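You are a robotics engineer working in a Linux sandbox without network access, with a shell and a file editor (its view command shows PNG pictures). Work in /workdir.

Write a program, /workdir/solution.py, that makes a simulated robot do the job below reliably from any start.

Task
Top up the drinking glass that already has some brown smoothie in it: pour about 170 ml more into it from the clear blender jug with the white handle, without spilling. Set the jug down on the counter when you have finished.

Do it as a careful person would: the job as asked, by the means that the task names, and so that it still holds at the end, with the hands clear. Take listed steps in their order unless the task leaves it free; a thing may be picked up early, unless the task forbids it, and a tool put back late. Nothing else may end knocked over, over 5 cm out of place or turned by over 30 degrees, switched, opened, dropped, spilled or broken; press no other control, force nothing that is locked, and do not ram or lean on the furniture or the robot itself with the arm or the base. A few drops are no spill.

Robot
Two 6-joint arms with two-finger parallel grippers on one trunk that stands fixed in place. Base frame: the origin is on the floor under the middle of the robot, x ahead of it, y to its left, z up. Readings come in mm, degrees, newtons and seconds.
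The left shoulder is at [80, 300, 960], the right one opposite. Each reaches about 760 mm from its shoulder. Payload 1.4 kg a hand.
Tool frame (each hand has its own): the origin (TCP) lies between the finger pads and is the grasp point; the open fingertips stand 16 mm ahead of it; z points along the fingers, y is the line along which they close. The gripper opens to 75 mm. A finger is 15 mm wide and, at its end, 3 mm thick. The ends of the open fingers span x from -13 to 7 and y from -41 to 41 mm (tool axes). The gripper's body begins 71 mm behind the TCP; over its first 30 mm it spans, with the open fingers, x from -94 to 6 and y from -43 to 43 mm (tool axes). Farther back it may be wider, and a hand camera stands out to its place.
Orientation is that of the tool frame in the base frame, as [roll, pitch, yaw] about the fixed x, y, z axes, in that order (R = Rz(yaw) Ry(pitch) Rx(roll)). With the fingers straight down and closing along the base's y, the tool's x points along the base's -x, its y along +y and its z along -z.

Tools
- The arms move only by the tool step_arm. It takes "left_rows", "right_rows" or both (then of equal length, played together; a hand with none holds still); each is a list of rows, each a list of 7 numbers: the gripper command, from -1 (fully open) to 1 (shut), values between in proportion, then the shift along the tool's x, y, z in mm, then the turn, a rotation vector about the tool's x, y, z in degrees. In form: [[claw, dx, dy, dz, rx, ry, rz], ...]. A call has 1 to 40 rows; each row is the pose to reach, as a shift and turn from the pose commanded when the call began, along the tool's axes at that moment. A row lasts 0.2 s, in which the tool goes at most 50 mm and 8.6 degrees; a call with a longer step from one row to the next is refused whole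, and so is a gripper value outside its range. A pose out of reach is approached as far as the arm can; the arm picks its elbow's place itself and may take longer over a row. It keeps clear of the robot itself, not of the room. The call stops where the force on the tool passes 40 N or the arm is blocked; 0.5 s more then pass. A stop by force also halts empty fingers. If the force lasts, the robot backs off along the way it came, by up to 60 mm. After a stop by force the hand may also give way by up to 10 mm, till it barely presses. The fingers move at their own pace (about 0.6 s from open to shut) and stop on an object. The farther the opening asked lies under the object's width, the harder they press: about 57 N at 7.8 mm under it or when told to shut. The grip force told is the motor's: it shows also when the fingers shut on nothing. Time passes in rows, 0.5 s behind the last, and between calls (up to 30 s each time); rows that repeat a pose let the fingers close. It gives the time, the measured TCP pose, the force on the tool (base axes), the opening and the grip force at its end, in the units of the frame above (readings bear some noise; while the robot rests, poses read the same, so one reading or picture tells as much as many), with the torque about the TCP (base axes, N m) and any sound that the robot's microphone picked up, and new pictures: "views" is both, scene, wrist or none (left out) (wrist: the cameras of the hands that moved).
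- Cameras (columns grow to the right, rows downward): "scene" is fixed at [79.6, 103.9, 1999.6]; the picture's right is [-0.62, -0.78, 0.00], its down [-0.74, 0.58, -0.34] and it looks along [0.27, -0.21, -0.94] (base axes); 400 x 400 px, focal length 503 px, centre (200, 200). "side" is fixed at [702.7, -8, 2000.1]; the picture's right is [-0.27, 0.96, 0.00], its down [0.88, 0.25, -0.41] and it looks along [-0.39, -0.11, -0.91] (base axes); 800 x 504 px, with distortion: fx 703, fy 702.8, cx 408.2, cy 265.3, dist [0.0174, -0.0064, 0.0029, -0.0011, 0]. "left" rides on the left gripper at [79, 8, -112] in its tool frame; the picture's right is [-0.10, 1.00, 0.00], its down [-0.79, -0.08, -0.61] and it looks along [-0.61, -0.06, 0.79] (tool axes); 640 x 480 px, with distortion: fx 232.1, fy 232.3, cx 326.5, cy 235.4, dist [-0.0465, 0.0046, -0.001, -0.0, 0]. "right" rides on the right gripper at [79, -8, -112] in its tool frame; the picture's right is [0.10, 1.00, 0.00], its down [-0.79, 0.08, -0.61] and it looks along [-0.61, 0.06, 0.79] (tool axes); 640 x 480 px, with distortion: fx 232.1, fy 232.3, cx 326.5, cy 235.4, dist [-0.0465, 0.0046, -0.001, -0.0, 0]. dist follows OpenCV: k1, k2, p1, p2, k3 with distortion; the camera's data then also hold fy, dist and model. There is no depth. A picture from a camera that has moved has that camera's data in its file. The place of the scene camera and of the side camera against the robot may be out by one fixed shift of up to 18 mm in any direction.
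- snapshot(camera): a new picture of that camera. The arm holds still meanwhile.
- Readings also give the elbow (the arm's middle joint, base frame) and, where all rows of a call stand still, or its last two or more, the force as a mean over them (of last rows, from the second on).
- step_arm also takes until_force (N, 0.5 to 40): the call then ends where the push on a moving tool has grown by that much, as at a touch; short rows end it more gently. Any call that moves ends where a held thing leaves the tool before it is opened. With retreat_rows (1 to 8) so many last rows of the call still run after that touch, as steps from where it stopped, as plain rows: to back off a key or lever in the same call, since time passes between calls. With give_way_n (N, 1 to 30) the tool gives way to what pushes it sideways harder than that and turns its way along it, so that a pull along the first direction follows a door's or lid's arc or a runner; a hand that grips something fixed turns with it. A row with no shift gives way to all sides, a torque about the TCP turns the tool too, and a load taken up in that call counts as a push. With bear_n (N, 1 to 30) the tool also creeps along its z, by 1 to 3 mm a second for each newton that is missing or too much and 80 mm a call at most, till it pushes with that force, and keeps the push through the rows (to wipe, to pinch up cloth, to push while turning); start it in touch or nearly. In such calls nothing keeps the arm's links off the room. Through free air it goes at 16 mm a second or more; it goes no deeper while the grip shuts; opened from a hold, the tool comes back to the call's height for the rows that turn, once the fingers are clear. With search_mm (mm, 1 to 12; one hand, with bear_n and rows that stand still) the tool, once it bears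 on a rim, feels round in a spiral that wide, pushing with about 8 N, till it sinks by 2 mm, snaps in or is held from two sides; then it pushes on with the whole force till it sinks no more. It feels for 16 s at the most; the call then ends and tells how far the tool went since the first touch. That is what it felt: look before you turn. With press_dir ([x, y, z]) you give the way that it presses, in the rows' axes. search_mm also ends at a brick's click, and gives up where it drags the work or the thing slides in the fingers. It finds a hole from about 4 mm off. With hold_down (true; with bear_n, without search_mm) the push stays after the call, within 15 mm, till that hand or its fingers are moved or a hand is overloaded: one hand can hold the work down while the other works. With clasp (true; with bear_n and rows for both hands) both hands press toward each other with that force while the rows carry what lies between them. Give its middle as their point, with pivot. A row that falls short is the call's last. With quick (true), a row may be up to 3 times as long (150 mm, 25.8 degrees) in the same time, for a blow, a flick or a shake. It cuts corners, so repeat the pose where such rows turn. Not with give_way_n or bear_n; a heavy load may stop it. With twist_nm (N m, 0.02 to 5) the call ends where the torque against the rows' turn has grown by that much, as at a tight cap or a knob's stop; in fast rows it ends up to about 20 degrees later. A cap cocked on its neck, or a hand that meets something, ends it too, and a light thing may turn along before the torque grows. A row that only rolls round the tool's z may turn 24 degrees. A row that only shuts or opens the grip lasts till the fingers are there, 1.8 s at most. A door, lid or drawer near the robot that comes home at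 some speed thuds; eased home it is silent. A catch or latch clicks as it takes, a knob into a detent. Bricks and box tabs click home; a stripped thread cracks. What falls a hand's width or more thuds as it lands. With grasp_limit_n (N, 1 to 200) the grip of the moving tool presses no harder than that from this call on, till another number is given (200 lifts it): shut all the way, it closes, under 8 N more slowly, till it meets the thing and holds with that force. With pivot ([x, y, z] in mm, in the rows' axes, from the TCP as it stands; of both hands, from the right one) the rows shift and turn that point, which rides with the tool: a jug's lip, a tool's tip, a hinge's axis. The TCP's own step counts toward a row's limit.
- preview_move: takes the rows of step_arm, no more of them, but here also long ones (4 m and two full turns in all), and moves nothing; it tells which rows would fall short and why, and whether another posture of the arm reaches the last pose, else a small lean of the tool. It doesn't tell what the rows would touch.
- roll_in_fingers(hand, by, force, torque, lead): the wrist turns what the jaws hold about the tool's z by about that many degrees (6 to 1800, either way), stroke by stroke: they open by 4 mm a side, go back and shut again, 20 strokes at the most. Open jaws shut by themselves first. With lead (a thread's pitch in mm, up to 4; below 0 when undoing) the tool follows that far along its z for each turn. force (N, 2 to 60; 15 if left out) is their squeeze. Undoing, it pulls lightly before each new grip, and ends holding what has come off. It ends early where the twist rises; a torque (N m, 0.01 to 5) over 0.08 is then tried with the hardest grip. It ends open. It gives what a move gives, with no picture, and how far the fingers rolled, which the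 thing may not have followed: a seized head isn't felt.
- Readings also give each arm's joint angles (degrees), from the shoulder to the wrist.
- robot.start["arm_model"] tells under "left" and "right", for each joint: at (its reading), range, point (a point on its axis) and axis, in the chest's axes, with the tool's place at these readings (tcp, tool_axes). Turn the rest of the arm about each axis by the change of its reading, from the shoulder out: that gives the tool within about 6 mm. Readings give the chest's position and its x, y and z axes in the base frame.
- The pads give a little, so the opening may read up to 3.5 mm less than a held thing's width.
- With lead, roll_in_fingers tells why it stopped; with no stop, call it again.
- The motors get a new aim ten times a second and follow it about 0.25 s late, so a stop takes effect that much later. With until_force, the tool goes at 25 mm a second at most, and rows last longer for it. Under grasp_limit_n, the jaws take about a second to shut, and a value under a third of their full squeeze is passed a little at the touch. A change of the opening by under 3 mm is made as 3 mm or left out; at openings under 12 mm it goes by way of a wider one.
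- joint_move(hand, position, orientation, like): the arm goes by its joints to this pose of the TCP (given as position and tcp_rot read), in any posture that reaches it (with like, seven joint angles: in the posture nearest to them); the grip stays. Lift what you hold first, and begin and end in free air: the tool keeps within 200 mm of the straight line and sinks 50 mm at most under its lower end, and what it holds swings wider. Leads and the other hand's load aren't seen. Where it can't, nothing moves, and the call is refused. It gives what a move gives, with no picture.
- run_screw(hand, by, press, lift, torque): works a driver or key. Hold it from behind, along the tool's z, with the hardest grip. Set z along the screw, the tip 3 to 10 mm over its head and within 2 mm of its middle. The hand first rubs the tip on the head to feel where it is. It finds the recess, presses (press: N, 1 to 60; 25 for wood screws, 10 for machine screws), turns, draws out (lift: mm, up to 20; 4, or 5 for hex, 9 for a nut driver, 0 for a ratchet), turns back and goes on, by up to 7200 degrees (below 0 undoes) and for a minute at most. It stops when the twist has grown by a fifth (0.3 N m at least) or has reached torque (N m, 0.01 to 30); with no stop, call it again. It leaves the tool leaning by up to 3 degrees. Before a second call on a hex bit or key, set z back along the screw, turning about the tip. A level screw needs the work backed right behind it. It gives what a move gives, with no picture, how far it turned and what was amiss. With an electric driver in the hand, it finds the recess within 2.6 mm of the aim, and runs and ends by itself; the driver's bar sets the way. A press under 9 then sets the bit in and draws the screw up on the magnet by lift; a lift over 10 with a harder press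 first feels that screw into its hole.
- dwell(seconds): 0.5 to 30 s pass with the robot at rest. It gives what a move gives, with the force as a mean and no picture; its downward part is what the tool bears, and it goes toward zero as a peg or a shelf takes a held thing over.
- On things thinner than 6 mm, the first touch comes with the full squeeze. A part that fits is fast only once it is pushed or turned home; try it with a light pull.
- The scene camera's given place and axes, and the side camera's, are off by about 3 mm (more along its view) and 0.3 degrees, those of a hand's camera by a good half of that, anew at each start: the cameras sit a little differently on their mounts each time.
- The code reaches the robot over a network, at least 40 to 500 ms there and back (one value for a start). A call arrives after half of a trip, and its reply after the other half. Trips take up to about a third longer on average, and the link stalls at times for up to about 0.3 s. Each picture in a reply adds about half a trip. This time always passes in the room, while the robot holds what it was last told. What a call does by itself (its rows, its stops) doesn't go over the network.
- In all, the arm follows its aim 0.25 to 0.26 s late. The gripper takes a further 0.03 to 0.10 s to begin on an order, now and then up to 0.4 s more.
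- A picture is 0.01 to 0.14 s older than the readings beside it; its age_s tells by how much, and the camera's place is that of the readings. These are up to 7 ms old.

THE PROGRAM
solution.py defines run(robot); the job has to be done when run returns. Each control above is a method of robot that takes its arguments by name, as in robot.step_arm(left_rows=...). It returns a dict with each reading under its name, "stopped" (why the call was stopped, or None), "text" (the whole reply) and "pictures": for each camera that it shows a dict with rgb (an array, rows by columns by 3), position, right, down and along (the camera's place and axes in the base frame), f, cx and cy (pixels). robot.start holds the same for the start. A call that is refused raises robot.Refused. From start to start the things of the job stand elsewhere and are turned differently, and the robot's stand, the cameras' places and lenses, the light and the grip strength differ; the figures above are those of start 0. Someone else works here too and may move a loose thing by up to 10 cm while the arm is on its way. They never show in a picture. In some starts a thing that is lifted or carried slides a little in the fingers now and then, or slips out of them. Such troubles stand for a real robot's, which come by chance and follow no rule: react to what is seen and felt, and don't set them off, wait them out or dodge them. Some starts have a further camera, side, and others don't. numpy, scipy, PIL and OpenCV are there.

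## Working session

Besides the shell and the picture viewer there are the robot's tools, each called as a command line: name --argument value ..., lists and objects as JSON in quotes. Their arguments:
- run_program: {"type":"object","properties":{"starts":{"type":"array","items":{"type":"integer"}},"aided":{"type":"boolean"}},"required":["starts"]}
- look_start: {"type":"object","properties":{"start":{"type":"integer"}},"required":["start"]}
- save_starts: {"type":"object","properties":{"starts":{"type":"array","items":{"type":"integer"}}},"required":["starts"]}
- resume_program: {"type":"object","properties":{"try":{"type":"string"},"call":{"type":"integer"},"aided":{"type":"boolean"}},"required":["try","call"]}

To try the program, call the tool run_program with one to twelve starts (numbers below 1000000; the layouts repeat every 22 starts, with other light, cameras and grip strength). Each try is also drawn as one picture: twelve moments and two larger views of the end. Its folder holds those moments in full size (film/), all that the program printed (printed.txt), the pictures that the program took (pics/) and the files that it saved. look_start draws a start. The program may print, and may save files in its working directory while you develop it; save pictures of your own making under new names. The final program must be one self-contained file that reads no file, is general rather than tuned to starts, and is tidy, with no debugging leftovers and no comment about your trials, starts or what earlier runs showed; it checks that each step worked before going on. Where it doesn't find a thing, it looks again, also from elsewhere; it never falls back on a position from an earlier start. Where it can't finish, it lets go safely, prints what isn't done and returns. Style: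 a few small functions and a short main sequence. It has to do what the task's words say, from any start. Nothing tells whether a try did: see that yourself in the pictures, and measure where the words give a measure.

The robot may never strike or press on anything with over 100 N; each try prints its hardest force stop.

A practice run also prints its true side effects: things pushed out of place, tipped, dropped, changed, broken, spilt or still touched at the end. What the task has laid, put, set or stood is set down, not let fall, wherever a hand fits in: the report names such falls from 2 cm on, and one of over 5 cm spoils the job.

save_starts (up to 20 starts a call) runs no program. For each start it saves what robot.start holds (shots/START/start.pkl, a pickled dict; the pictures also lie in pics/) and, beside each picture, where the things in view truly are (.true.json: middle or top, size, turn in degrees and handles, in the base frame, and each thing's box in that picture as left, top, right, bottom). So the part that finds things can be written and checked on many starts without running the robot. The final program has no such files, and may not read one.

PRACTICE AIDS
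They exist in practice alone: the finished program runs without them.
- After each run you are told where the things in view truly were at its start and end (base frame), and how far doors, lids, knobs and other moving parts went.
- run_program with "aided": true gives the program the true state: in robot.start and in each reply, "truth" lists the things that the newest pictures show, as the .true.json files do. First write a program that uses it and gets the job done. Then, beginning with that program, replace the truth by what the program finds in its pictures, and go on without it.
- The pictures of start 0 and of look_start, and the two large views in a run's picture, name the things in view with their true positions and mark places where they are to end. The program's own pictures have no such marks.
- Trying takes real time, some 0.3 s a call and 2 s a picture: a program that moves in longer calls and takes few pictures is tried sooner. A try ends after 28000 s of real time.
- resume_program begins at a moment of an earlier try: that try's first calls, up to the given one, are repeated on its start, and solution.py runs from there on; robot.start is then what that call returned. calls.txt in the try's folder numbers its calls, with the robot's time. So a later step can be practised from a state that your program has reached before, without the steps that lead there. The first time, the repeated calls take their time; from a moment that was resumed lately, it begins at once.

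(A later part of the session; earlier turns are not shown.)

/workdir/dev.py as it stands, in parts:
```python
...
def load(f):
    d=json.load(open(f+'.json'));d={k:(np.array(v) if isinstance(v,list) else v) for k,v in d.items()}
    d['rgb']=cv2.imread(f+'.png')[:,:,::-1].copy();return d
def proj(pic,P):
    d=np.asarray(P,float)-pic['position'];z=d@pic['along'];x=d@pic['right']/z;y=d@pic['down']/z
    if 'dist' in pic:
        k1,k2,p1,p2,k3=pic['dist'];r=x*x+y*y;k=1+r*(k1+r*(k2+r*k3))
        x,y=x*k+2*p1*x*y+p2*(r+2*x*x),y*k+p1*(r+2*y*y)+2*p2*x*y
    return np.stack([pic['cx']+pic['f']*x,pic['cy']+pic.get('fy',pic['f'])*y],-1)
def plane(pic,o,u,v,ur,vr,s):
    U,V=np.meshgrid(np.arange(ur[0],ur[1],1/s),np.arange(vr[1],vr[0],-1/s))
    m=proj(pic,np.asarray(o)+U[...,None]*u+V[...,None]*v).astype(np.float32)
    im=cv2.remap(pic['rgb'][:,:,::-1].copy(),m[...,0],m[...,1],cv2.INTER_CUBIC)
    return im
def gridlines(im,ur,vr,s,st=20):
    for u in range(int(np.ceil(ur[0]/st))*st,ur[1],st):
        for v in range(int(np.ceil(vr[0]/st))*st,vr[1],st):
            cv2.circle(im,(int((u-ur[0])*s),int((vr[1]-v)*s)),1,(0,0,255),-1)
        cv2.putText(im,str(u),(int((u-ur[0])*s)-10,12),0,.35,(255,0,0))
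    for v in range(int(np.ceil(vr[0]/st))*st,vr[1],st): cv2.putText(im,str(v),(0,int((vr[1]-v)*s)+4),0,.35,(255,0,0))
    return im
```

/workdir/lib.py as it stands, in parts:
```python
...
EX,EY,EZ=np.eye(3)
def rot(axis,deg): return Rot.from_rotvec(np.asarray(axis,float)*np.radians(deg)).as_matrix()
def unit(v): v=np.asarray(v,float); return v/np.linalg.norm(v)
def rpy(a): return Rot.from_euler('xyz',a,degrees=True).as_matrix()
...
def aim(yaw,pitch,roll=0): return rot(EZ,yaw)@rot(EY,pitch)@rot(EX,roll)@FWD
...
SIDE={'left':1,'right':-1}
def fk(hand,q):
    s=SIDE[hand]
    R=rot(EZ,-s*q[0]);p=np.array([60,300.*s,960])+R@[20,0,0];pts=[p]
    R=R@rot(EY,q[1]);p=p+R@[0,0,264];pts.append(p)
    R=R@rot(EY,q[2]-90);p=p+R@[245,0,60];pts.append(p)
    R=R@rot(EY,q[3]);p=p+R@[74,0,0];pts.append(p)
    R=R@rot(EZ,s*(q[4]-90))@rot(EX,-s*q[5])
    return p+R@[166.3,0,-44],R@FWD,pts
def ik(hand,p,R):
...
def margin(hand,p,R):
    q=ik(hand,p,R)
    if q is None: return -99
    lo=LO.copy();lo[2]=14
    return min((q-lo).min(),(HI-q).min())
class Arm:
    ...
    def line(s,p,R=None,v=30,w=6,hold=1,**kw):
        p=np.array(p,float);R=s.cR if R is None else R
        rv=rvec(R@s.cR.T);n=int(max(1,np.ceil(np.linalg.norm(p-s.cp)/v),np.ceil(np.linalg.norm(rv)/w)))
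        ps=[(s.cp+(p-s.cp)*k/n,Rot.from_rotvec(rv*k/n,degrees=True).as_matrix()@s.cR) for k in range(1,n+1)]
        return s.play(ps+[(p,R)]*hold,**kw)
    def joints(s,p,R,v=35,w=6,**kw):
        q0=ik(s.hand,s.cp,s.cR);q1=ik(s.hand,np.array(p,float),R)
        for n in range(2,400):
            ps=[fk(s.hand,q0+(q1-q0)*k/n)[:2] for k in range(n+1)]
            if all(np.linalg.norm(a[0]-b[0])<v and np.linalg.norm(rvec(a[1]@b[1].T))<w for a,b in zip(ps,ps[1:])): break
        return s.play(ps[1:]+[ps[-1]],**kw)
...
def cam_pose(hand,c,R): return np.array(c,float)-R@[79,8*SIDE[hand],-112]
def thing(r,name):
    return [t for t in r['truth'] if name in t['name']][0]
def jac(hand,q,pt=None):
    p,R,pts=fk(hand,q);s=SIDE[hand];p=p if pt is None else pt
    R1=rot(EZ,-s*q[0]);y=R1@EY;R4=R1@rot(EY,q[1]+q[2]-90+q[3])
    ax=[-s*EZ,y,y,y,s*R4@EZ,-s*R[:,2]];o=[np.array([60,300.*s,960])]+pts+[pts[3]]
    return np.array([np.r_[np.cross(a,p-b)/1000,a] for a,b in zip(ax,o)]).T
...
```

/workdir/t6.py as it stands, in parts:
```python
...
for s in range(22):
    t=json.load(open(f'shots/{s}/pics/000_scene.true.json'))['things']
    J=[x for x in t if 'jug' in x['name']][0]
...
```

```bash
cd /workdir; cat runs/009_start15/log.txt | cut -c1-220
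```

```text
grip r t 11.0 e [-5.88 -0.65  1.34] [-0.65  0.55  0.52] q [  9.  15.  70.  41. 101.   7.] q-qc [ 0.11 -0.75  0.36  1.01  0.02 -0.65] tau [ 0.    4.75  4.05  1.66 -0.16  0.01] F [-2.1 -0.6  0.7] gap 16.8
   jug 92.0 0 [940.0, 1186.0] in tool [-6.23  1.03 11.47] [48.93 91.14 22.49]
load3 r t 13.4 e [-4.48 -0.35 -1.26] [-0.47  0.74  0.57] q [  9.  16.  69.  42. 101.   7.] q-qc [ 0.01  0.49  1.58  3.9   0.68 -2.38] tau [ 0.    4.95  4.23  1.84  0.57 -0.99] F [-6.8 -0.3 -7.5] gap 16.8
      lag 30.0 6.8 M [-0.41 -0.21  0.08]
load6 r t 15.3 e [-3.88  0.05 -4.06] [-0.35  0.73  0.53] q [  9.  16.  68.  42. 101.   8.] q-qc [ 0.01  1.51  3.23  6.46  1.64 -3.91] tau [ 0.    4.96  4.22  1.85  0.57 -0.99] F [ -5.2  -0.4 -10.8] gap 16.8
      lag 60.0 12.6 M [-0.73 -0.1   0.07]
load8 r t 17.2 e [-3.98  1.75 -6.36] [0.22 1.29 0.56] q [  9.  17.  66.  44. 101.   8.] q-qc [ 0.11  2.64  3.22  9.33  1.98 -4.57] tau [ 0.    4.95  4.19  1.83  0.59 -0.99] F [ -4.7  -0.9 -12. ] gap 16.8
      lag 80.0 16.7 M [-0.86 -0.01  0.02]
load10 r t 19.1 e [-1.58  4.65 -2.96] [1.72 0.32 0.17] q [  9.  17.  65.  44. 100.   9.] q-qc [ 0.11  3.34  3.85 10.68  2.01 -4.42] tau [ 0.    5.    4.22  1.88  0.6  -1.03] F [ -3.6   0.2 -12.8] gap 17.1
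      lag 95.0 19.1 M [-0.93  0.2   0.02]
STOP stopped in row 4 (right hand): the held thing left the tool; the commanded pose is now the measured one
lift r t 20.9 e [12.52 14.15 38.64] [  8.01 -14.47  -0.23] q [ 9. 18. 50. 43. 99. 13.] q-qc [0.07 0.03 0.02 0.09 0.11 0.08] tau [ 0.    5.37  4.54  2.5   0.41 -1.32] F [1.2 0.1 1.5] gap 0.0
      lag 0.0 0.0 M [0.01 0.03 0.  ]
   jug 120.0 0 [940.0, 1185.0] in tool [ 73.27 -53.36 109.19] [ 79.39  64.92 -24.45]
```

```bash
cd /workdir; cat > reg.py <<'E'
from dev import *
from scipy.optimize import least_squares
TOP=940.;CELL=1.5
def unproj(pic,uv):
    uv=np.asarray(uv,float);K=np.array([[pic['f'],0,pic['cx']],[0,pic.get('fy',pic['f']),pic['cy']],[0,0,1]])
    xy=cv2.undistortPoints(uv.reshape(-1,1,2),K,np.asarray(pic.get('dist',np.zeros(5)),float)).reshape(uv.shape)
    return xy[...,:1]*pic['right']+xy[...,1:]*pic['down']+pic['along']
def moved(pic,x):
    R=Rot.from_rotvec(x[3:6],degrees=True).as_matrix()
    return dict(pic,position=pic['position']+x[:3],**{k:R@pic[k] for k in ('right','down','along')})
X0,Y0=300,-600
GX,GY=np.meshgrid(np.arange(X0,1050,CELL),np.arange(Y0,600,CELL),indexing='ij')
GRID=np.stack([GX,GY,GX*0+TOP],-1).astype(np.float32)
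def ortho(pic,hand=False):
    d=GRID-pic['position'];n=np.linalg.norm(d,axis=-1)
    m=proj(pic,GRID).astype(np.float32);h,w=pic['rgb'].shape[:2]
    ok=(d@pic['along']>0.45*n)&(m[...,0]>1)&(m[...,0]<w-2)&(m[...,1]>1)&(m[...,1]<h-2)
    if hand: ok&=(n*n/-d[...,2]/pic['f']<7)&~((m[...,1]>190)&(abs(m[...,0]-320)<np.minimum(190,80+m[...,1]-190)))
    g=np.log(cv2.cvtColor(pic['rgb'],cv2.COLOR_RGB2GRAY).astype(np.float32)+10)
    o=cv2.remap(g,m[...,0],m[...,1],cv2.INTER_LINEAR,borderMode=cv2.BORDER_REPLICATE)
    o=cv2.GaussianBlur(o,(0,0),1.3 if hand else .7)-cv2.GaussianBlur(o,(0,0),4)
    o=o/np.sqrt(cv2.GaussianBlur(o*o,(0,0),6)+1e-4)
    return o*ok,ok
def matches(ref,pic,S,H=14):
    o,ok=ortho(pic,True);ok=cv2.erode((ok&ref[1]).astype(np.uint8),np.ones((2*H-3,2*H-3),np.uint8))
    out=[]
    for i in range(H,o.shape[0]-H,H):
        for j in range(H,o.shape[1]-H,H):
            if not ok[i,j]: continue
            i0,j0=max(0,i-H-S),max(0,j-H-S)
            c=cv2.matchTemplate(ref[0][i0:i+H+S+1,j0:j+H+S+1],o[i-H:i+H+1,j-H:j+H+1],cv2.TM_CCOEFF_NORMED)
            a,b=np.unravel_index(c.argmax(),c.shape)
            if c[a,b]<.4 or not(0<a<c.shape[0]-1 and 0<b<c.shape[1]-1): continue
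            sub=lambda l,m,r:.5*(l-r)/(l-2*m+r-1e-9)
            out.append((i,j,i0+H+a+sub(*c[a-1:a+2,b]),j0+H+b+sub(*c[a,b-1:b+2]),c[a,b]))
    out=np.array(out).reshape(-1,5)
    return out[:,:2]*CELL+[X0,Y0],out[:,2:4]*CELL+[X0,Y0],out[:,4]
def register(ref,pic,verbose=False):
    x=np.zeros(6)
    for S in (40,12,4):
        cur=moved(pic,x);a,b,c=matches(ref,cur,S)
        if len(a)<6: return None
        Hm,inl=cv2.findHomography(a,b,cv2.RANSAC,4 if S>20 else 2.5,maxIters=4000)
        if Hm is None: return None
        inl=inl.ravel()>0;a,b=a[inl],b[inl]
        rays=(np.c_[a,np.full(len(a),TOP)]-cur['position'])@Rot.from_rotvec(x[3:],degrees=True).as_matrix()
        def res(y):
            r=rays@Rot.from_rotvec(y[3:],degrees=True).as_matrix().T;p=pic['position']+y[:3]
            return np.r_[((p+r*((TOP-p[2])/r[:,2:]))[:,:2]-b).ravel(),y[:3]/20,y[3:]/5]
        s=least_squares(res,x,loss='soft_l1');x=s.x
        if verbose: print('   ',S,len(inl),inl.sum(),np.median(c[inl]).round(2),x,np.std(s.fun).round(2))
    return x,inl.sum()
if __name__=='__main__':
    import sys,glob
    for d in sys.argv[1:]:
        ref=ortho(load(d+'/pics/000_scene'))
        for f in sorted(glob.glob(d+'/pics/*.png')):
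            if 'left' in f or 'right' in f:
                t=time.time();pic=load(f[:-4]);r=register(ref,pic)
                print(f[-13:-4],pic['position'].round(),r,round(time.time()-t,2))
E
python3 reg.py runs/003_start21 runs/004_start21 runs/006_start15
```

```text
/000_left [ 226.  308. 1144.] (array([ 5.13, -0.14,  4.03,  1.43,  0.29, -2.19]), np.int64(69)) 0.2
000_right [ 158. -469. 1147.] (array([ 4.95, -0.4 ,  0.55,  1.26,  0.56,  3.34]), np.int64(35)) 0.15
003_right [ 234. -172. 1033.] None 0.04
005_right [ 258. -280. 1034.] None 0.04
006_right [ 258. -279. 1131.] (array([ 3.07, -1.45, -0.73, -2.84, -0.02,  1.6 ]), np.int64(160)) 0.31
/009_left [462. 315. 964.] None 0.04
/010_left [ 480.  297. 1009.] (array([-0.42,  0.31,  0.86,  1.61, -0.14,  0.61]), np.int64(89)) 0.19
/000_left [ 226.  308. 1144.] (array([ 5.13, -0.14,  4.03,  1.43,  0.29, -2.19]), np.int64(69)) 0.17
000_right [ 158. -469. 1147.] (array([ 4.95, -0.4 ,  0.55,  1.26,  0.56,  3.34]), np.int64(35)) 0.14
/001_left [ 474.  348. 1088.] (array([ 1.22, -0.69,  1.68,  1.79, -0.16, -0.04]), np.int64(198)) 0.26
002_right [ 240. -238. 1087.] (array([ 78.43, -24.61,  17.13,  10.56,   7.7 ,  -3.03]), np.int64(8)) 0.22
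004_right [ 305. -246. 1071.] None 0.1
005_right [ 363. -253. 1062.] None 0.14
007_right [ 364. -254. 1061.] None 0.14
018_right [ 352. -260. 1095.] (array([-0.35, -1.66,  2.32, -4.  ,  2.86,  1.39]), np.int64(22)) 0.26
/019_left [ 475.  349. 1088.] (array([ 1.44, -0.33,  1.6 ,  1.76, -0.15, -0.  ]), np.int64(196)) 0.26
020_right [ 353. -264. 1113.] (array([10.28, -4.9 , 17.39, -0.93,  6.28,  0.67]), np.int64(20)) 0.3
022_right [ 356. -272. 1131.] (array([-55.06, -51.68,  66.  ,  -2.71,   4.56,   6.72]), np.int64(6)) 0.27
024_right [ 359. -283. 1150.] None 0.2
026_right [ 359. -294. 1167.] (array([ 4.38,  1.1 ,  3.03, -3.86,  2.46,  1.42]), np.int64(163)) 0.35
/028_left [ 475.  349. 1088.] (array([ 1.33, -0.25,  1.6 ,  1.75, -0.15,  0.01]), np.int64(194)) 0.26
/000_left [ 228.  309. 1145.] (array([18.89,  2.16,  0.92,  0.72,  2.91, -3.9 ]), np.int64(39)) 0.17
000_right [ 158. -469. 1146.] (array([ 7.05,  6.13, -7.21, -0.16, -3.19, -2.43]), np.int64(27)) 0.16
/001_left [ 429.  234. 1085.] (array([14.04,  1.22, -3.88,  3.31, -0.15, -1.1 ]), np.int64(141)) 0.27
008_right [ 426. -252. 1068.] None 0.11
```

```bash
cd /workdir; cat > e6.py <<'E'
def views(hand,c,specs):
    out=[]
    for az,pitch,roll,dist,z in specs:
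        R=aim(az,pitch,roll);cam=np.array([c[0],c[1],z])-dist*rot(EZ,az)@EX;p=cam_pose(hand,cam,R)
        if margin(hand,p,R)>3: out.append((p,R))
    return out
def run(robot):
    L,Rr=Arm(robot,'left'),Arm(robot,'right');rec=[]
    J=thing(robot.start,'jug');Rj=rot(EZ,J['yaw']);pj=np.array(J['centre'])-[0,0,123]+Rj@[28,0,0]
    g=np.array(thing(robot.start,'glass')['centre'])
    def shot(A,p,R):
        r=A.joints(p,R);r=robot.snapshot(camera=A.hand);rec.append((A.hand,A.q,A.p,A.R,ik(A.hand,A.cp,A.cR),r['pictures'][A.hand]))
    Rr.joints(np.array([260,-330,1150.]),aim(10,20))
    for p,R in views('right',pj,[(0,25,0,280,1150),(20,25,0,290,1130),(20,35,0,290,1200),(45,25,0,290,1130),(45,25,60,290,1200),(45,25,-60,290,1200),(70,25,0,290,1130),(70,30,0,290,1220),(90,25,0,290,1130),(45,20,0,290,1300),(30,25,90,250,1350),(30,25,-90,250,1350),(30,10,0,300,1080)]): shot(Rr,p,R)
    for p,R in views('left',g,[(-30,30,0,220,1100),(-30,30,60,220,1150),(-30,30,-60,220,1150),(-30,45,0,180,1160),(-60,30,0,200,1100),(-60,20,0,200,1030),(-45,20,0,170,1010),(-10,30,0,200,1100),(-40,20,0,250,1300)]): shot(L,p,R)
    if J['yaw']==96:
        Rr.claw=-0.25
        Rr.joints(np.array([330,-130,1250.]),aim(45,0))
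        L.joints(np.array([330,250,1300.]),aim(-45,0))
        R=aim(-45,0);L.joints(cam_pose('left',np.array([330,-130,1250.])+R@[0,0,-200]+[-25,-25,-30],R),R)
        r=robot.snapshot(camera='left');rec.append(('x',Rr.q,Rr.p,Rr.R,None,r['pictures']['left']))
        Rr.line(Rr.cp,aim(45,0,-80));r=robot.snapshot(camera='left');rec.append(('x',Rr.q,Rr.p,Rr.R,None,r['pictures']['left']))
    pickle.dump((rec,robot.start),open('rec.pkl','wb'))
E
cat lib.py e6.py > solution.py; python3 - <<'E'
from lib import *
R=aim(-45,0);print(ik('left',cam_pose('left',np.array([330,-130,1250.])+R@[0,0,-200]+[-25,-25,-30],R),R),ik('right',np.array([330,-130,1250.]),aim(45,0)),ik('left',np.array([330,250,1300.]),aim(-45,0)))
E
sed -i "s/if J\['yaw'\]==96/if J['yaw']==85/" e6.py; cat lib.py e6.py > solution.py
```

```text
[ 78.03  -6.2   81.41  14.79 123.03   0.  ] [ 18.98 -35.86 111.2   14.66  63.98  -0.  ] [-23.92 -28.96  95.37  23.58  21.08   0.  ]
```

run_program --starts '[15,2,19]' --aided true

```text
start 15: the program ran to its end; ended at 67 s after 39 calls; force stops 0; side effects: none; picture: runs/010_start15/film.png
truly, at the start (base frame, mm): blender jug middle [559.0, -155.0, 1063.0], turned 85.0 degrees; patterned glass middle [513.0, 59.0, 997.0], turned 89.0 degrees; top left drawer middle [624.0, 445.0, 813.0], slid to 0.0 (shut 0.0, open 475.0); pulse button middle [653.0, 540.0, 986.0], slid to -0.0 (shut 0.0, open 4.0)
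truly, at the end (base frame, mm): blender jug middle [559.0, -155.0, 1063.0], turned 85.0 degrees; patterned glass middle [510.0, 60.0, 997.0], turned 95.0 degrees
truly, parts that move: top left drawer slides from 0 (shut) to 475 (open) mm: 0 at the start, 0 to 0 on the way, 0 at the end; pulse button slides from 0 (shut) to 4 (open) mm: -0 at the start, -0 to -0 on the way, -0 at the end

start 2: the program ran to its end; ended at 60 s after 35 calls; force stops 0; side effects: none; picture: runs/010_start2/film.png
truly, at the start (base frame, mm): blender jug middle [509.0, -165.0, 1063.0], turned 91.0 degrees; patterned glass middle [541.0, 142.0, 997.0], turned 66.0 degrees; top left drawer middle [624.0, 445.0, 813.0], slid to 0.0 (shut 0.0, open 475.0); pulse button middle [653.0, 540.0, 986.0], slid to -0.0 (shut 0.0, open 4.0)
truly, at the end (base frame, mm): blender jug middle [509.0, -165.0, 1063.0], turned 91.0 degrees; patterned glass middle [537.0, 142.0, 997.0], turned 73.0 degrees; spinach leaf middle [693.0, -413.0, 960.0], turned -101.0 degrees; top left drawer middle [624.0, 445.0, 813.0], slid to 0.0 (shut 0.0, open 475.0)
truly, parts that move: top left drawer slides from 0 (shut) to 475 (open) mm: 0 at the start, 0 to 0 on the way, 0 at the end; pulse button slides from 0 (shut) to 4 (open) mm: -0 at the start, -0 to -0 on the way, -0 at the end; blender speed dial turns from 0 (shut) to 135 (open) degrees: 0 at the start, 0 to 0 on the way, 0 at the end; drive coupling turns from 0 (shut) to 360 (open) degrees: 0 at the start, 0 to 0 on the way, 0 at the end

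start 19: the program ran to its end; ended at 66 s after 33 calls; force stops 0; side effects: none; picture: runs/010_start19/film.png
truly, at the start (base frame, mm): blender jug middle [550.0, -117.0, 1063.0], turned 7.0 degrees; patterned glass middle [524.0, 96.0, 997.0], turned -57.0 degrees; pulse button middle [603.0, 490.0, 986.0], slid to -0.0 (shut 0.0, open 4.0); top left drawer middle [574.0, 395.0, 813.0], slid to 0.0 (shut 0.0, open 475.0); blender speed dial middle [597.0, 550.0, 993.0], turned to 0.0 degrees (shut 0.0, open 135.0); spinach leaf middle [643.0, -463.0, 960.0], turned -101.0 degrees; spinach leaf middle [656.0, -586.0, 958.0], turned -124.0 degrees; blender base middle [697.0, 525.0, 1005.0], turned -90.0 degrees
truly, at the end (base frame, mm): blender jug middle [550.0, -117.0, 1063.0], turned 7.0 degrees; patterned glass middle [521.0, 97.0, 997.0], turned -51.0 degrees; blender lid middle [730.0, -320.0, 964.0], turned -90.0 degrees; spinach leaf middle [643.0, -463.0, 960.0], turned -101.0 degrees; pulse button middle [603.0, 490.0, 986.0], slid to -0.0 (shut 0.0, open 4.0)
truly, parts that move: pulse button slides from 0 (shut) to 4 (open) mm: -0 at the start, -0 to -0 on the way, -0 at the end; top left drawer slides from 0 (shut) to 475 (open) mm: 0 at the start, 0 to 0 on the way, 0 at the end; blender speed dial turns from 0 (shut) to 135 (open) degrees: 0 at the start, 0 to 0 on the way, 0 at the end; drive coupling turns from 0 (shut) to 360 (open) degrees: 0 at the start, 0 to 0 on the way, 0 at the end
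```

```bash
cd /workdir; cat > fit1.py <<'E'
from reg import *
import sys
for d in sys.argv[1:]:
    rec,st=pickle.load(open(d+'/rec.pkl','rb'));ref=ortho(st['pictures']['scene']);D=[]
    for h in SIDE: rec.insert(0,(h,np.delete(st[h+'_joint angles'],2),np.array(st[h+'_position']),rpy(st[h+'_tcp_rot']),None,st['pictures'][h]))
    for i,(h,q,p,R,qc,pic) in enumerate(rec):
        if h=='x': continue
        r=register(ref,pic)
        if r is not None and r[1]>25: D.append((h,q,pic,r[0],r[1],i,R))
    pickle.dump(D,open(d+'/D.pkl','wb'))
    def pred(y,h,q,pic):
        J=jac(h,q,pic['position']);o=y[:6] if h=='left' else y[6:12]
        return np.r_[J[:3]@np.radians(o)*1000+y[12:15],J[3:]@o]
    def res(y): return np.concatenate([(pred(y,h,q,pic)-x)*[1,1,1,3,3,3] for h,q,pic,x,n,i,R in D]+[y[:12]/3,y[12:]/20])
    s=least_squares(res,np.zeros(15),loss='soft_l1');print(d,s.x)
    for h,q,pic,x,n,i,R in D: print(h[0],i,n,q.round(),x,'res',(x-pred(s.x,h,q,pic)).round(1))
E
python3 fit1.py runs/010_start15 runs/010_start2 | sed 's/  */ /g'
```

```text
runs/010_start15 [ 0.7 3.52 -2.82 2.44 1.55 -3.92 0.26 -0.74 0.7 -2.39 -0.88 2.32 2.96 1.8 0.55]
r 0 27 [-36. 2. 91. 88. 90. -36.] [ 7.05 6.13 -7.21 -0.16 -3.19 -2.43] res [ 1.5 -0.6 -2.7 0.6 -0.7 -0.4]
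l 1 39 [-0. 5. 88. 87. 91. -0.] [18.89 2.16 0.92 0.72 2.91 -3.9 ] res [ 5.6 -7.4 -2.2 -0.8 -0.3 0.7]
r 2 83 [ 39. -6. 87. 41. 124. 19.] [ 5.22 10.81 1.86 3.41 -1.53 -0.04] res [ 0.7 -0.1 -0.4 -0.6 0.1 -0. ]
r 3 86 [ 20. -18. 102. 31. 90. 0.] [ 3.45 10.82 2.64 2.78 -1.48 -0.02] res [-0.7 1.3 0.7 -0.4 -0. -0.1]
r 4 93 [20. -4. 71. 58. 90. -0.] [ 3.35 11.95 1.63 2.77 -1.56 -0.45] res [-0.9 2.4 0. -0.3 -0.1 -0.1]
r 5 73 [ -5. -5. 89. 42. 47. -26.] [ 3.18 7.18 3.26 1.94 -1.05 -0.2 ] res [-0.6 -0.3 0.6 0.1 -0.1 -0.2]
r 6 88 [-18. 18. 55. 63. 36. 20.] [ 3.83 2.1 4.57 1.61 -1.18 -0.23] res [-0.4 -3.7 -0.3 0.3 -0.2 -0.1]
r 7 113 [ 7. -24. 102. 43. 56. -78.] [ 1.24 6.01 1.97 2.19 -0.9 -0.24] res [-1.2 0.6 0.9 -0.1 -0. -0.3]
r 8 156 [ 36. -11. 71. 55. 95. -87.] [-0.32 7.09 -2.66 3.14 -0.77 0.09] res [-1.3 4.5 -1.9 -0.4 -0.1 0. ]
l 10 117 [28. -5. 98. 28. 88. -1.] [14.99 5.45 -4.57 5.6 0.85 -1.36] res [ 2.2 1.8 -1.3 0.5 0.1 0. ]
l 11 55 [ 48. -9. 103. 28. 106. -50.] [16.36 -2.07 -2.99 6.65 -0.43 -1.45] res [ 4.2 3.3 -8.6 0.8 -0.2 -0.1]
l 12 49 [ 7. -6. 98. 30. 70. 48.] [13.02 -0.18 -9.4 4.7 1.14 -1.41] res [ 0.2 -3.7 0.8 0.6 -0.2 -0.1]
l 13 194 [28. 20. 52. 62. 89. -1.] [14.98 4.24 -3.49 5.11 0.94 -2.23] res [2.6 1. 4.1 0.2 0.1 0.1]
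l 14 148 [ 14. 10. 80. 41. 51. -28.] [14.22 -0.76 -4.61 3.59 0.03 -1.54] res [-2.1 -2.8 2.6 0.2 0.1 -0. ]
l 15 83 [ 11. 3. 106. 11. 45. -22.] [14.42 -0.3 -5.21 3.43 -0.14 -0.84] res [-1.9 -2.6 1.9 0.2 0.1 -0.1]
runs/010_start2 [ 0.37 -0.94 0.57 -0.72 1.39 0.71 0.52 0.09 0.18 0.33 0.62 2.3 -9.07 -6.3 -1.39]
l 1 47 [ 0. 5. 87. 88. 90. -0.] [-8.77 -8.13 -1.04 0.96 -0.87 0.73] res [ 2.6 -0.5 0.5 -0.4 0.2 0.4]
r 2 124 [ 45. -15. 93. 46. 130. 23.] [-9.86 -1.97 -4.37 1.27 0.07 -0.95] res [ 1. -0.9 -1.2 -0.1 -0.1 0. ]
r 3 148 [ 23. -28. 108. 36. 92. 1.] [-11.58 -0.82 -3.59 1.5 1.2 -0.96] res [ 0.5 0.2 -0.4 0. 0. 0.1]
r 4 192 [ 22. -15. 80. 59. 92. 1.] [-12.17 -0.91 -3. 1.23 1.04 -1.38] res [-0.2 0. -0.2 -0. -0. -0.1]
r 5 115 [ -8. -15. 97. 46. 44. -29.] [-13.13 -0.92 -3.03 1.39 2.21 -1.11] res [ 0.3 0.5 0.2 0.2 0.1 -0.2]
r 6 129 [-23. 8. 66. 66. 33. 14.] [-9.78 0.02 0.55 1.57 2.07 -0.85] res [-0.2 1. -0.6 0.3 -0.1 0. ]
r 7 108 [ 7. -34. 106. 49. 56. -78.] [-11.25 -5.56 -6.72 1.15 2.16 -1.32] res [ 1.1 -0.4 0.6 0.1 0.1 -0.3]
r 8 292 [-20. 9. 41. 76. 46. 63.] [-7.63 -1.88 2.07 1.99 1.62 -0.95] res [-1.4 1.1 0.4 0.3 -0.1 0. ]
r 9 289 [ 43. -18. 74. 60. 102. -84.] [-11.15 -5.97 -5.82 0.97 1.23 -1.18] res [ 0.1 0.1 1. -0.2 -0.1 -0.1]
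l 11 192 [11. -5. 97. 29. 74. -9.] [-11.49 -7.52 1.1 0.08 -0.98 1.36] res [-0. 0.3 0.3 0.1 -0.1 0.2]
l 12 144 [ 32. -16. 109. 27. 92. -59.] [-15.29 -8.08 1.04 -0.31 -1.12 1.19] res [-1.6 -3.1 0.4 0.2 -0.1 -0. ]
l 13 194 [-8. 2. 89. 35. 58. 38.] [-10.26 -7.77 0.55 0.46 -0.71 1.07] res [-0.5 1.4 0.3 0. -0.1 -0. ]
l 14 298 [ 15. 19. 54. 63. 79. -11.] [-11.51 -8.06 -0.13 0.22 -1.1 1.26] res [ 0.3 -0.2 -2. -0. -0. 0.2]
l 15 174 [ 0. 17. 70. 53. 42. -41.] [-12.19 -8.15 1.64 0.67 -0.7 0.96] res [-0.6 -1.1 -0.9 -0.1 -0.1 0.1]
l 16 105 [ -3. 9. 97. 22. 34. -34.] [-11.78 -8.19 2.35 0.5 -0.69 0.95] res [-0.7 -0.8 0.3 -0.1 -0.2 -0. ]
l 17 88 [ 6. 4. 111. 0. 54. -16.] [-11.48 -6.8 2.14 0.14 -0.81 1.38] res [-0.4 1.2 0.3 0.1 -0.1 0.2]
l 18 187 [ 24. -1. 95. 27. 102. 7.] [-10.6 -8. 0.68 -0.12 -1.14 1.13] res [ 0.4 -0.1 -0.3 0.3 0. -0. ]/workdir/reg.py:16: RuntimeWarning: overflow encountered in cast
  m=proj(pic,GRID).astype(np.float32);h,w=pic['rgb'].shape[:2]
```

```bash
cd /workdir; python3 fit1.py runs/010_start19 2>/dev/null | head -1; cat > fit2.py <<'E'
from reg import *
import sys
for d in sys.argv[1:]:
    D=pickle.load(open(d+'/D.pkl','rb'))
    for name,pj,pt,pr in (('joint',[3]*6,.01,.01),('tool',[.01]*6,5,3),('j+t',[3]*6,5,.01),('j+t+r',[3]*6,5,3),('wrist+t',[.3]*3+[3]*3,5,.01)):
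        def pred(y,h,q,pic,R):
            J=jac(h,q,pic['position']);o=y[:12] if h=='left' else y[12:24];p=fk(h,q)[0];w=R@o[9:12]
            return np.r_[J[:3]@np.radians(o[:6])*1000+y[24:27]+R@o[6:9]+np.cross(np.radians(w),pic['position']-p),J[3:]@o[:6]+w]
        pri=np.r_[pj,[pt]*3,[pr]*3]
        def res(y): return np.concatenate([(pred(y,h,q,pic,R)-x)*[1,1,1,3,3,3] for h,q,pic,x,n,i,R in D if n>45]+[y[:12]/pri,y[12:24]/pri,y[24:]/20])
        s=least_squares(res,np.zeros(27));r=s.fun[:-27].reshape(-1,6)/[1,1,1,3,3,3]
        print(d[-7:],name,np.sqrt((r**2).mean(0)),s.x.round(1) if name in('j+t','tool') else '')
E
python3 fit2.py runs/010_start15 runs/010_start2 runs/010_start19 | sed 's/  */ /g'; python3 - <<'E'
from dev import *
rec,st=pickle.load(open('runs/010_start15/rec.pkl','rb'))
ims=[]
for h,q,p,R,_,pic in rec[-2:]:
    u=R[:,2];v=unit(EZ-u*u[2])
    ims.append(gridlines(plane(pic,p,u,v,(-220,60),(-130,130),2.5),(-220,60),(-130,130),2.5))
cv2.imwrite('v/a.png',np.hstack(ims))
E
```

```text
runs/010_start19 [ 1.38  1.58 -1.26  0.04  1.16 -2.48  0.73 -1.24  1.73 -1.84  1.54  0.26 -1.56 -5.32 -0.98]
start15 joint [1.82 2.49 2.78 0.35 0.16 0.13] 
start15 tool [0.87 2.03 1.63 1.19 1.12 1.04] [ 0. 0. 0. 0. 0. -0. 5.1 -0.2 14.2 -0.6 2.8 3.8 0. -0. -0. -0. -0. 0. -6.3 2.2 -4.7 -0.1 -1.7 1.6 5.7 5.2 -0.4]
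start15 j+t [1.38 1.36 1.89 0.22 0.16 0.13] [ 0.4 1.9 -1.5 2.9 1.3 -4.4 -1.2 -4. 9. -0. 0. 0. 0.2 -1.3 2.6 -3.6 -0.9 2.1 -2.5 0.1 -4.3 0. -0. 0. 5.6 4. 2.6]
start15 j+t+r [1.29 1.37 1.82 0.23 0.19 0.16] 
start15 wrist+t [1.56 2.07 1.61 0.26 0.3 0.17] 
_start2 joint [0.96 1.02 0.68 0.19 0.13 0.17] 
_start2 tool [0.82 0.72 0.69 0.44 0.43 0.33] [ -0. -0. -0. -0. 0. -0. -3.3 1.3 -0.4 -1.2 -0.5 -0.1 0. 0. 0. 0. 0. 0. 1.9 1.5 4.2 0. 0.4 2.3 -11.9 -6.3
 -0.6]
_start2 j+t [0.58 0.65 0.68 0.14 0.11 0.15] [ 0.1 -0.4 0.2 -0.8 1.2 0.5 -1.5 -0.4 -0.4 -0. -0. -0. 0.5 0.6 -0.8 0.8 0.5 2.3 1.2 -0.1 3.4 -0. 0. 0. -11.9 -7.4
 -1.5]
_start2 j+t+r [0.57 0.61 0.65 0.15 0.1 0.14] 
_start2 wrist+t [0.7 0.74 0.59 0.14 0.12 0.15] 
start19 joint [1.95 2.02 1.82 0.43 0.25 0.21] 
start19 tool [2. 2.29 2.4 0.45 0.51 0.52] [ 0. 0. 0. 0. -0. -0. -3.1 -2.7 7.5 -0.1 0.6 3.3 0. -0. -0. -0. 0. 0. -1.8 1. -0.6 1. -0.4 -0.4 -2.1 -6.4 -1.9]
start19 j+t [1.38 1.85 1.17 0.23 0.22 0.21] [ 0.4 1. -1.2 0.8 0.4 -3.2 -3.5 -4. 3.1 -0. 0. 0. 1.1 -0.9 0.8 -1.2 1.9 0.3 -0.9 0.7 0.3 0. 0. -0. -1.7 -7.7 -3.5]
start19 j+t+r [1.33 1.83 1.19 0.25 0.23 0.21] 
start19 wrist+t [1.43 1.96 1.21 0.23 0.23 0.22] 
```

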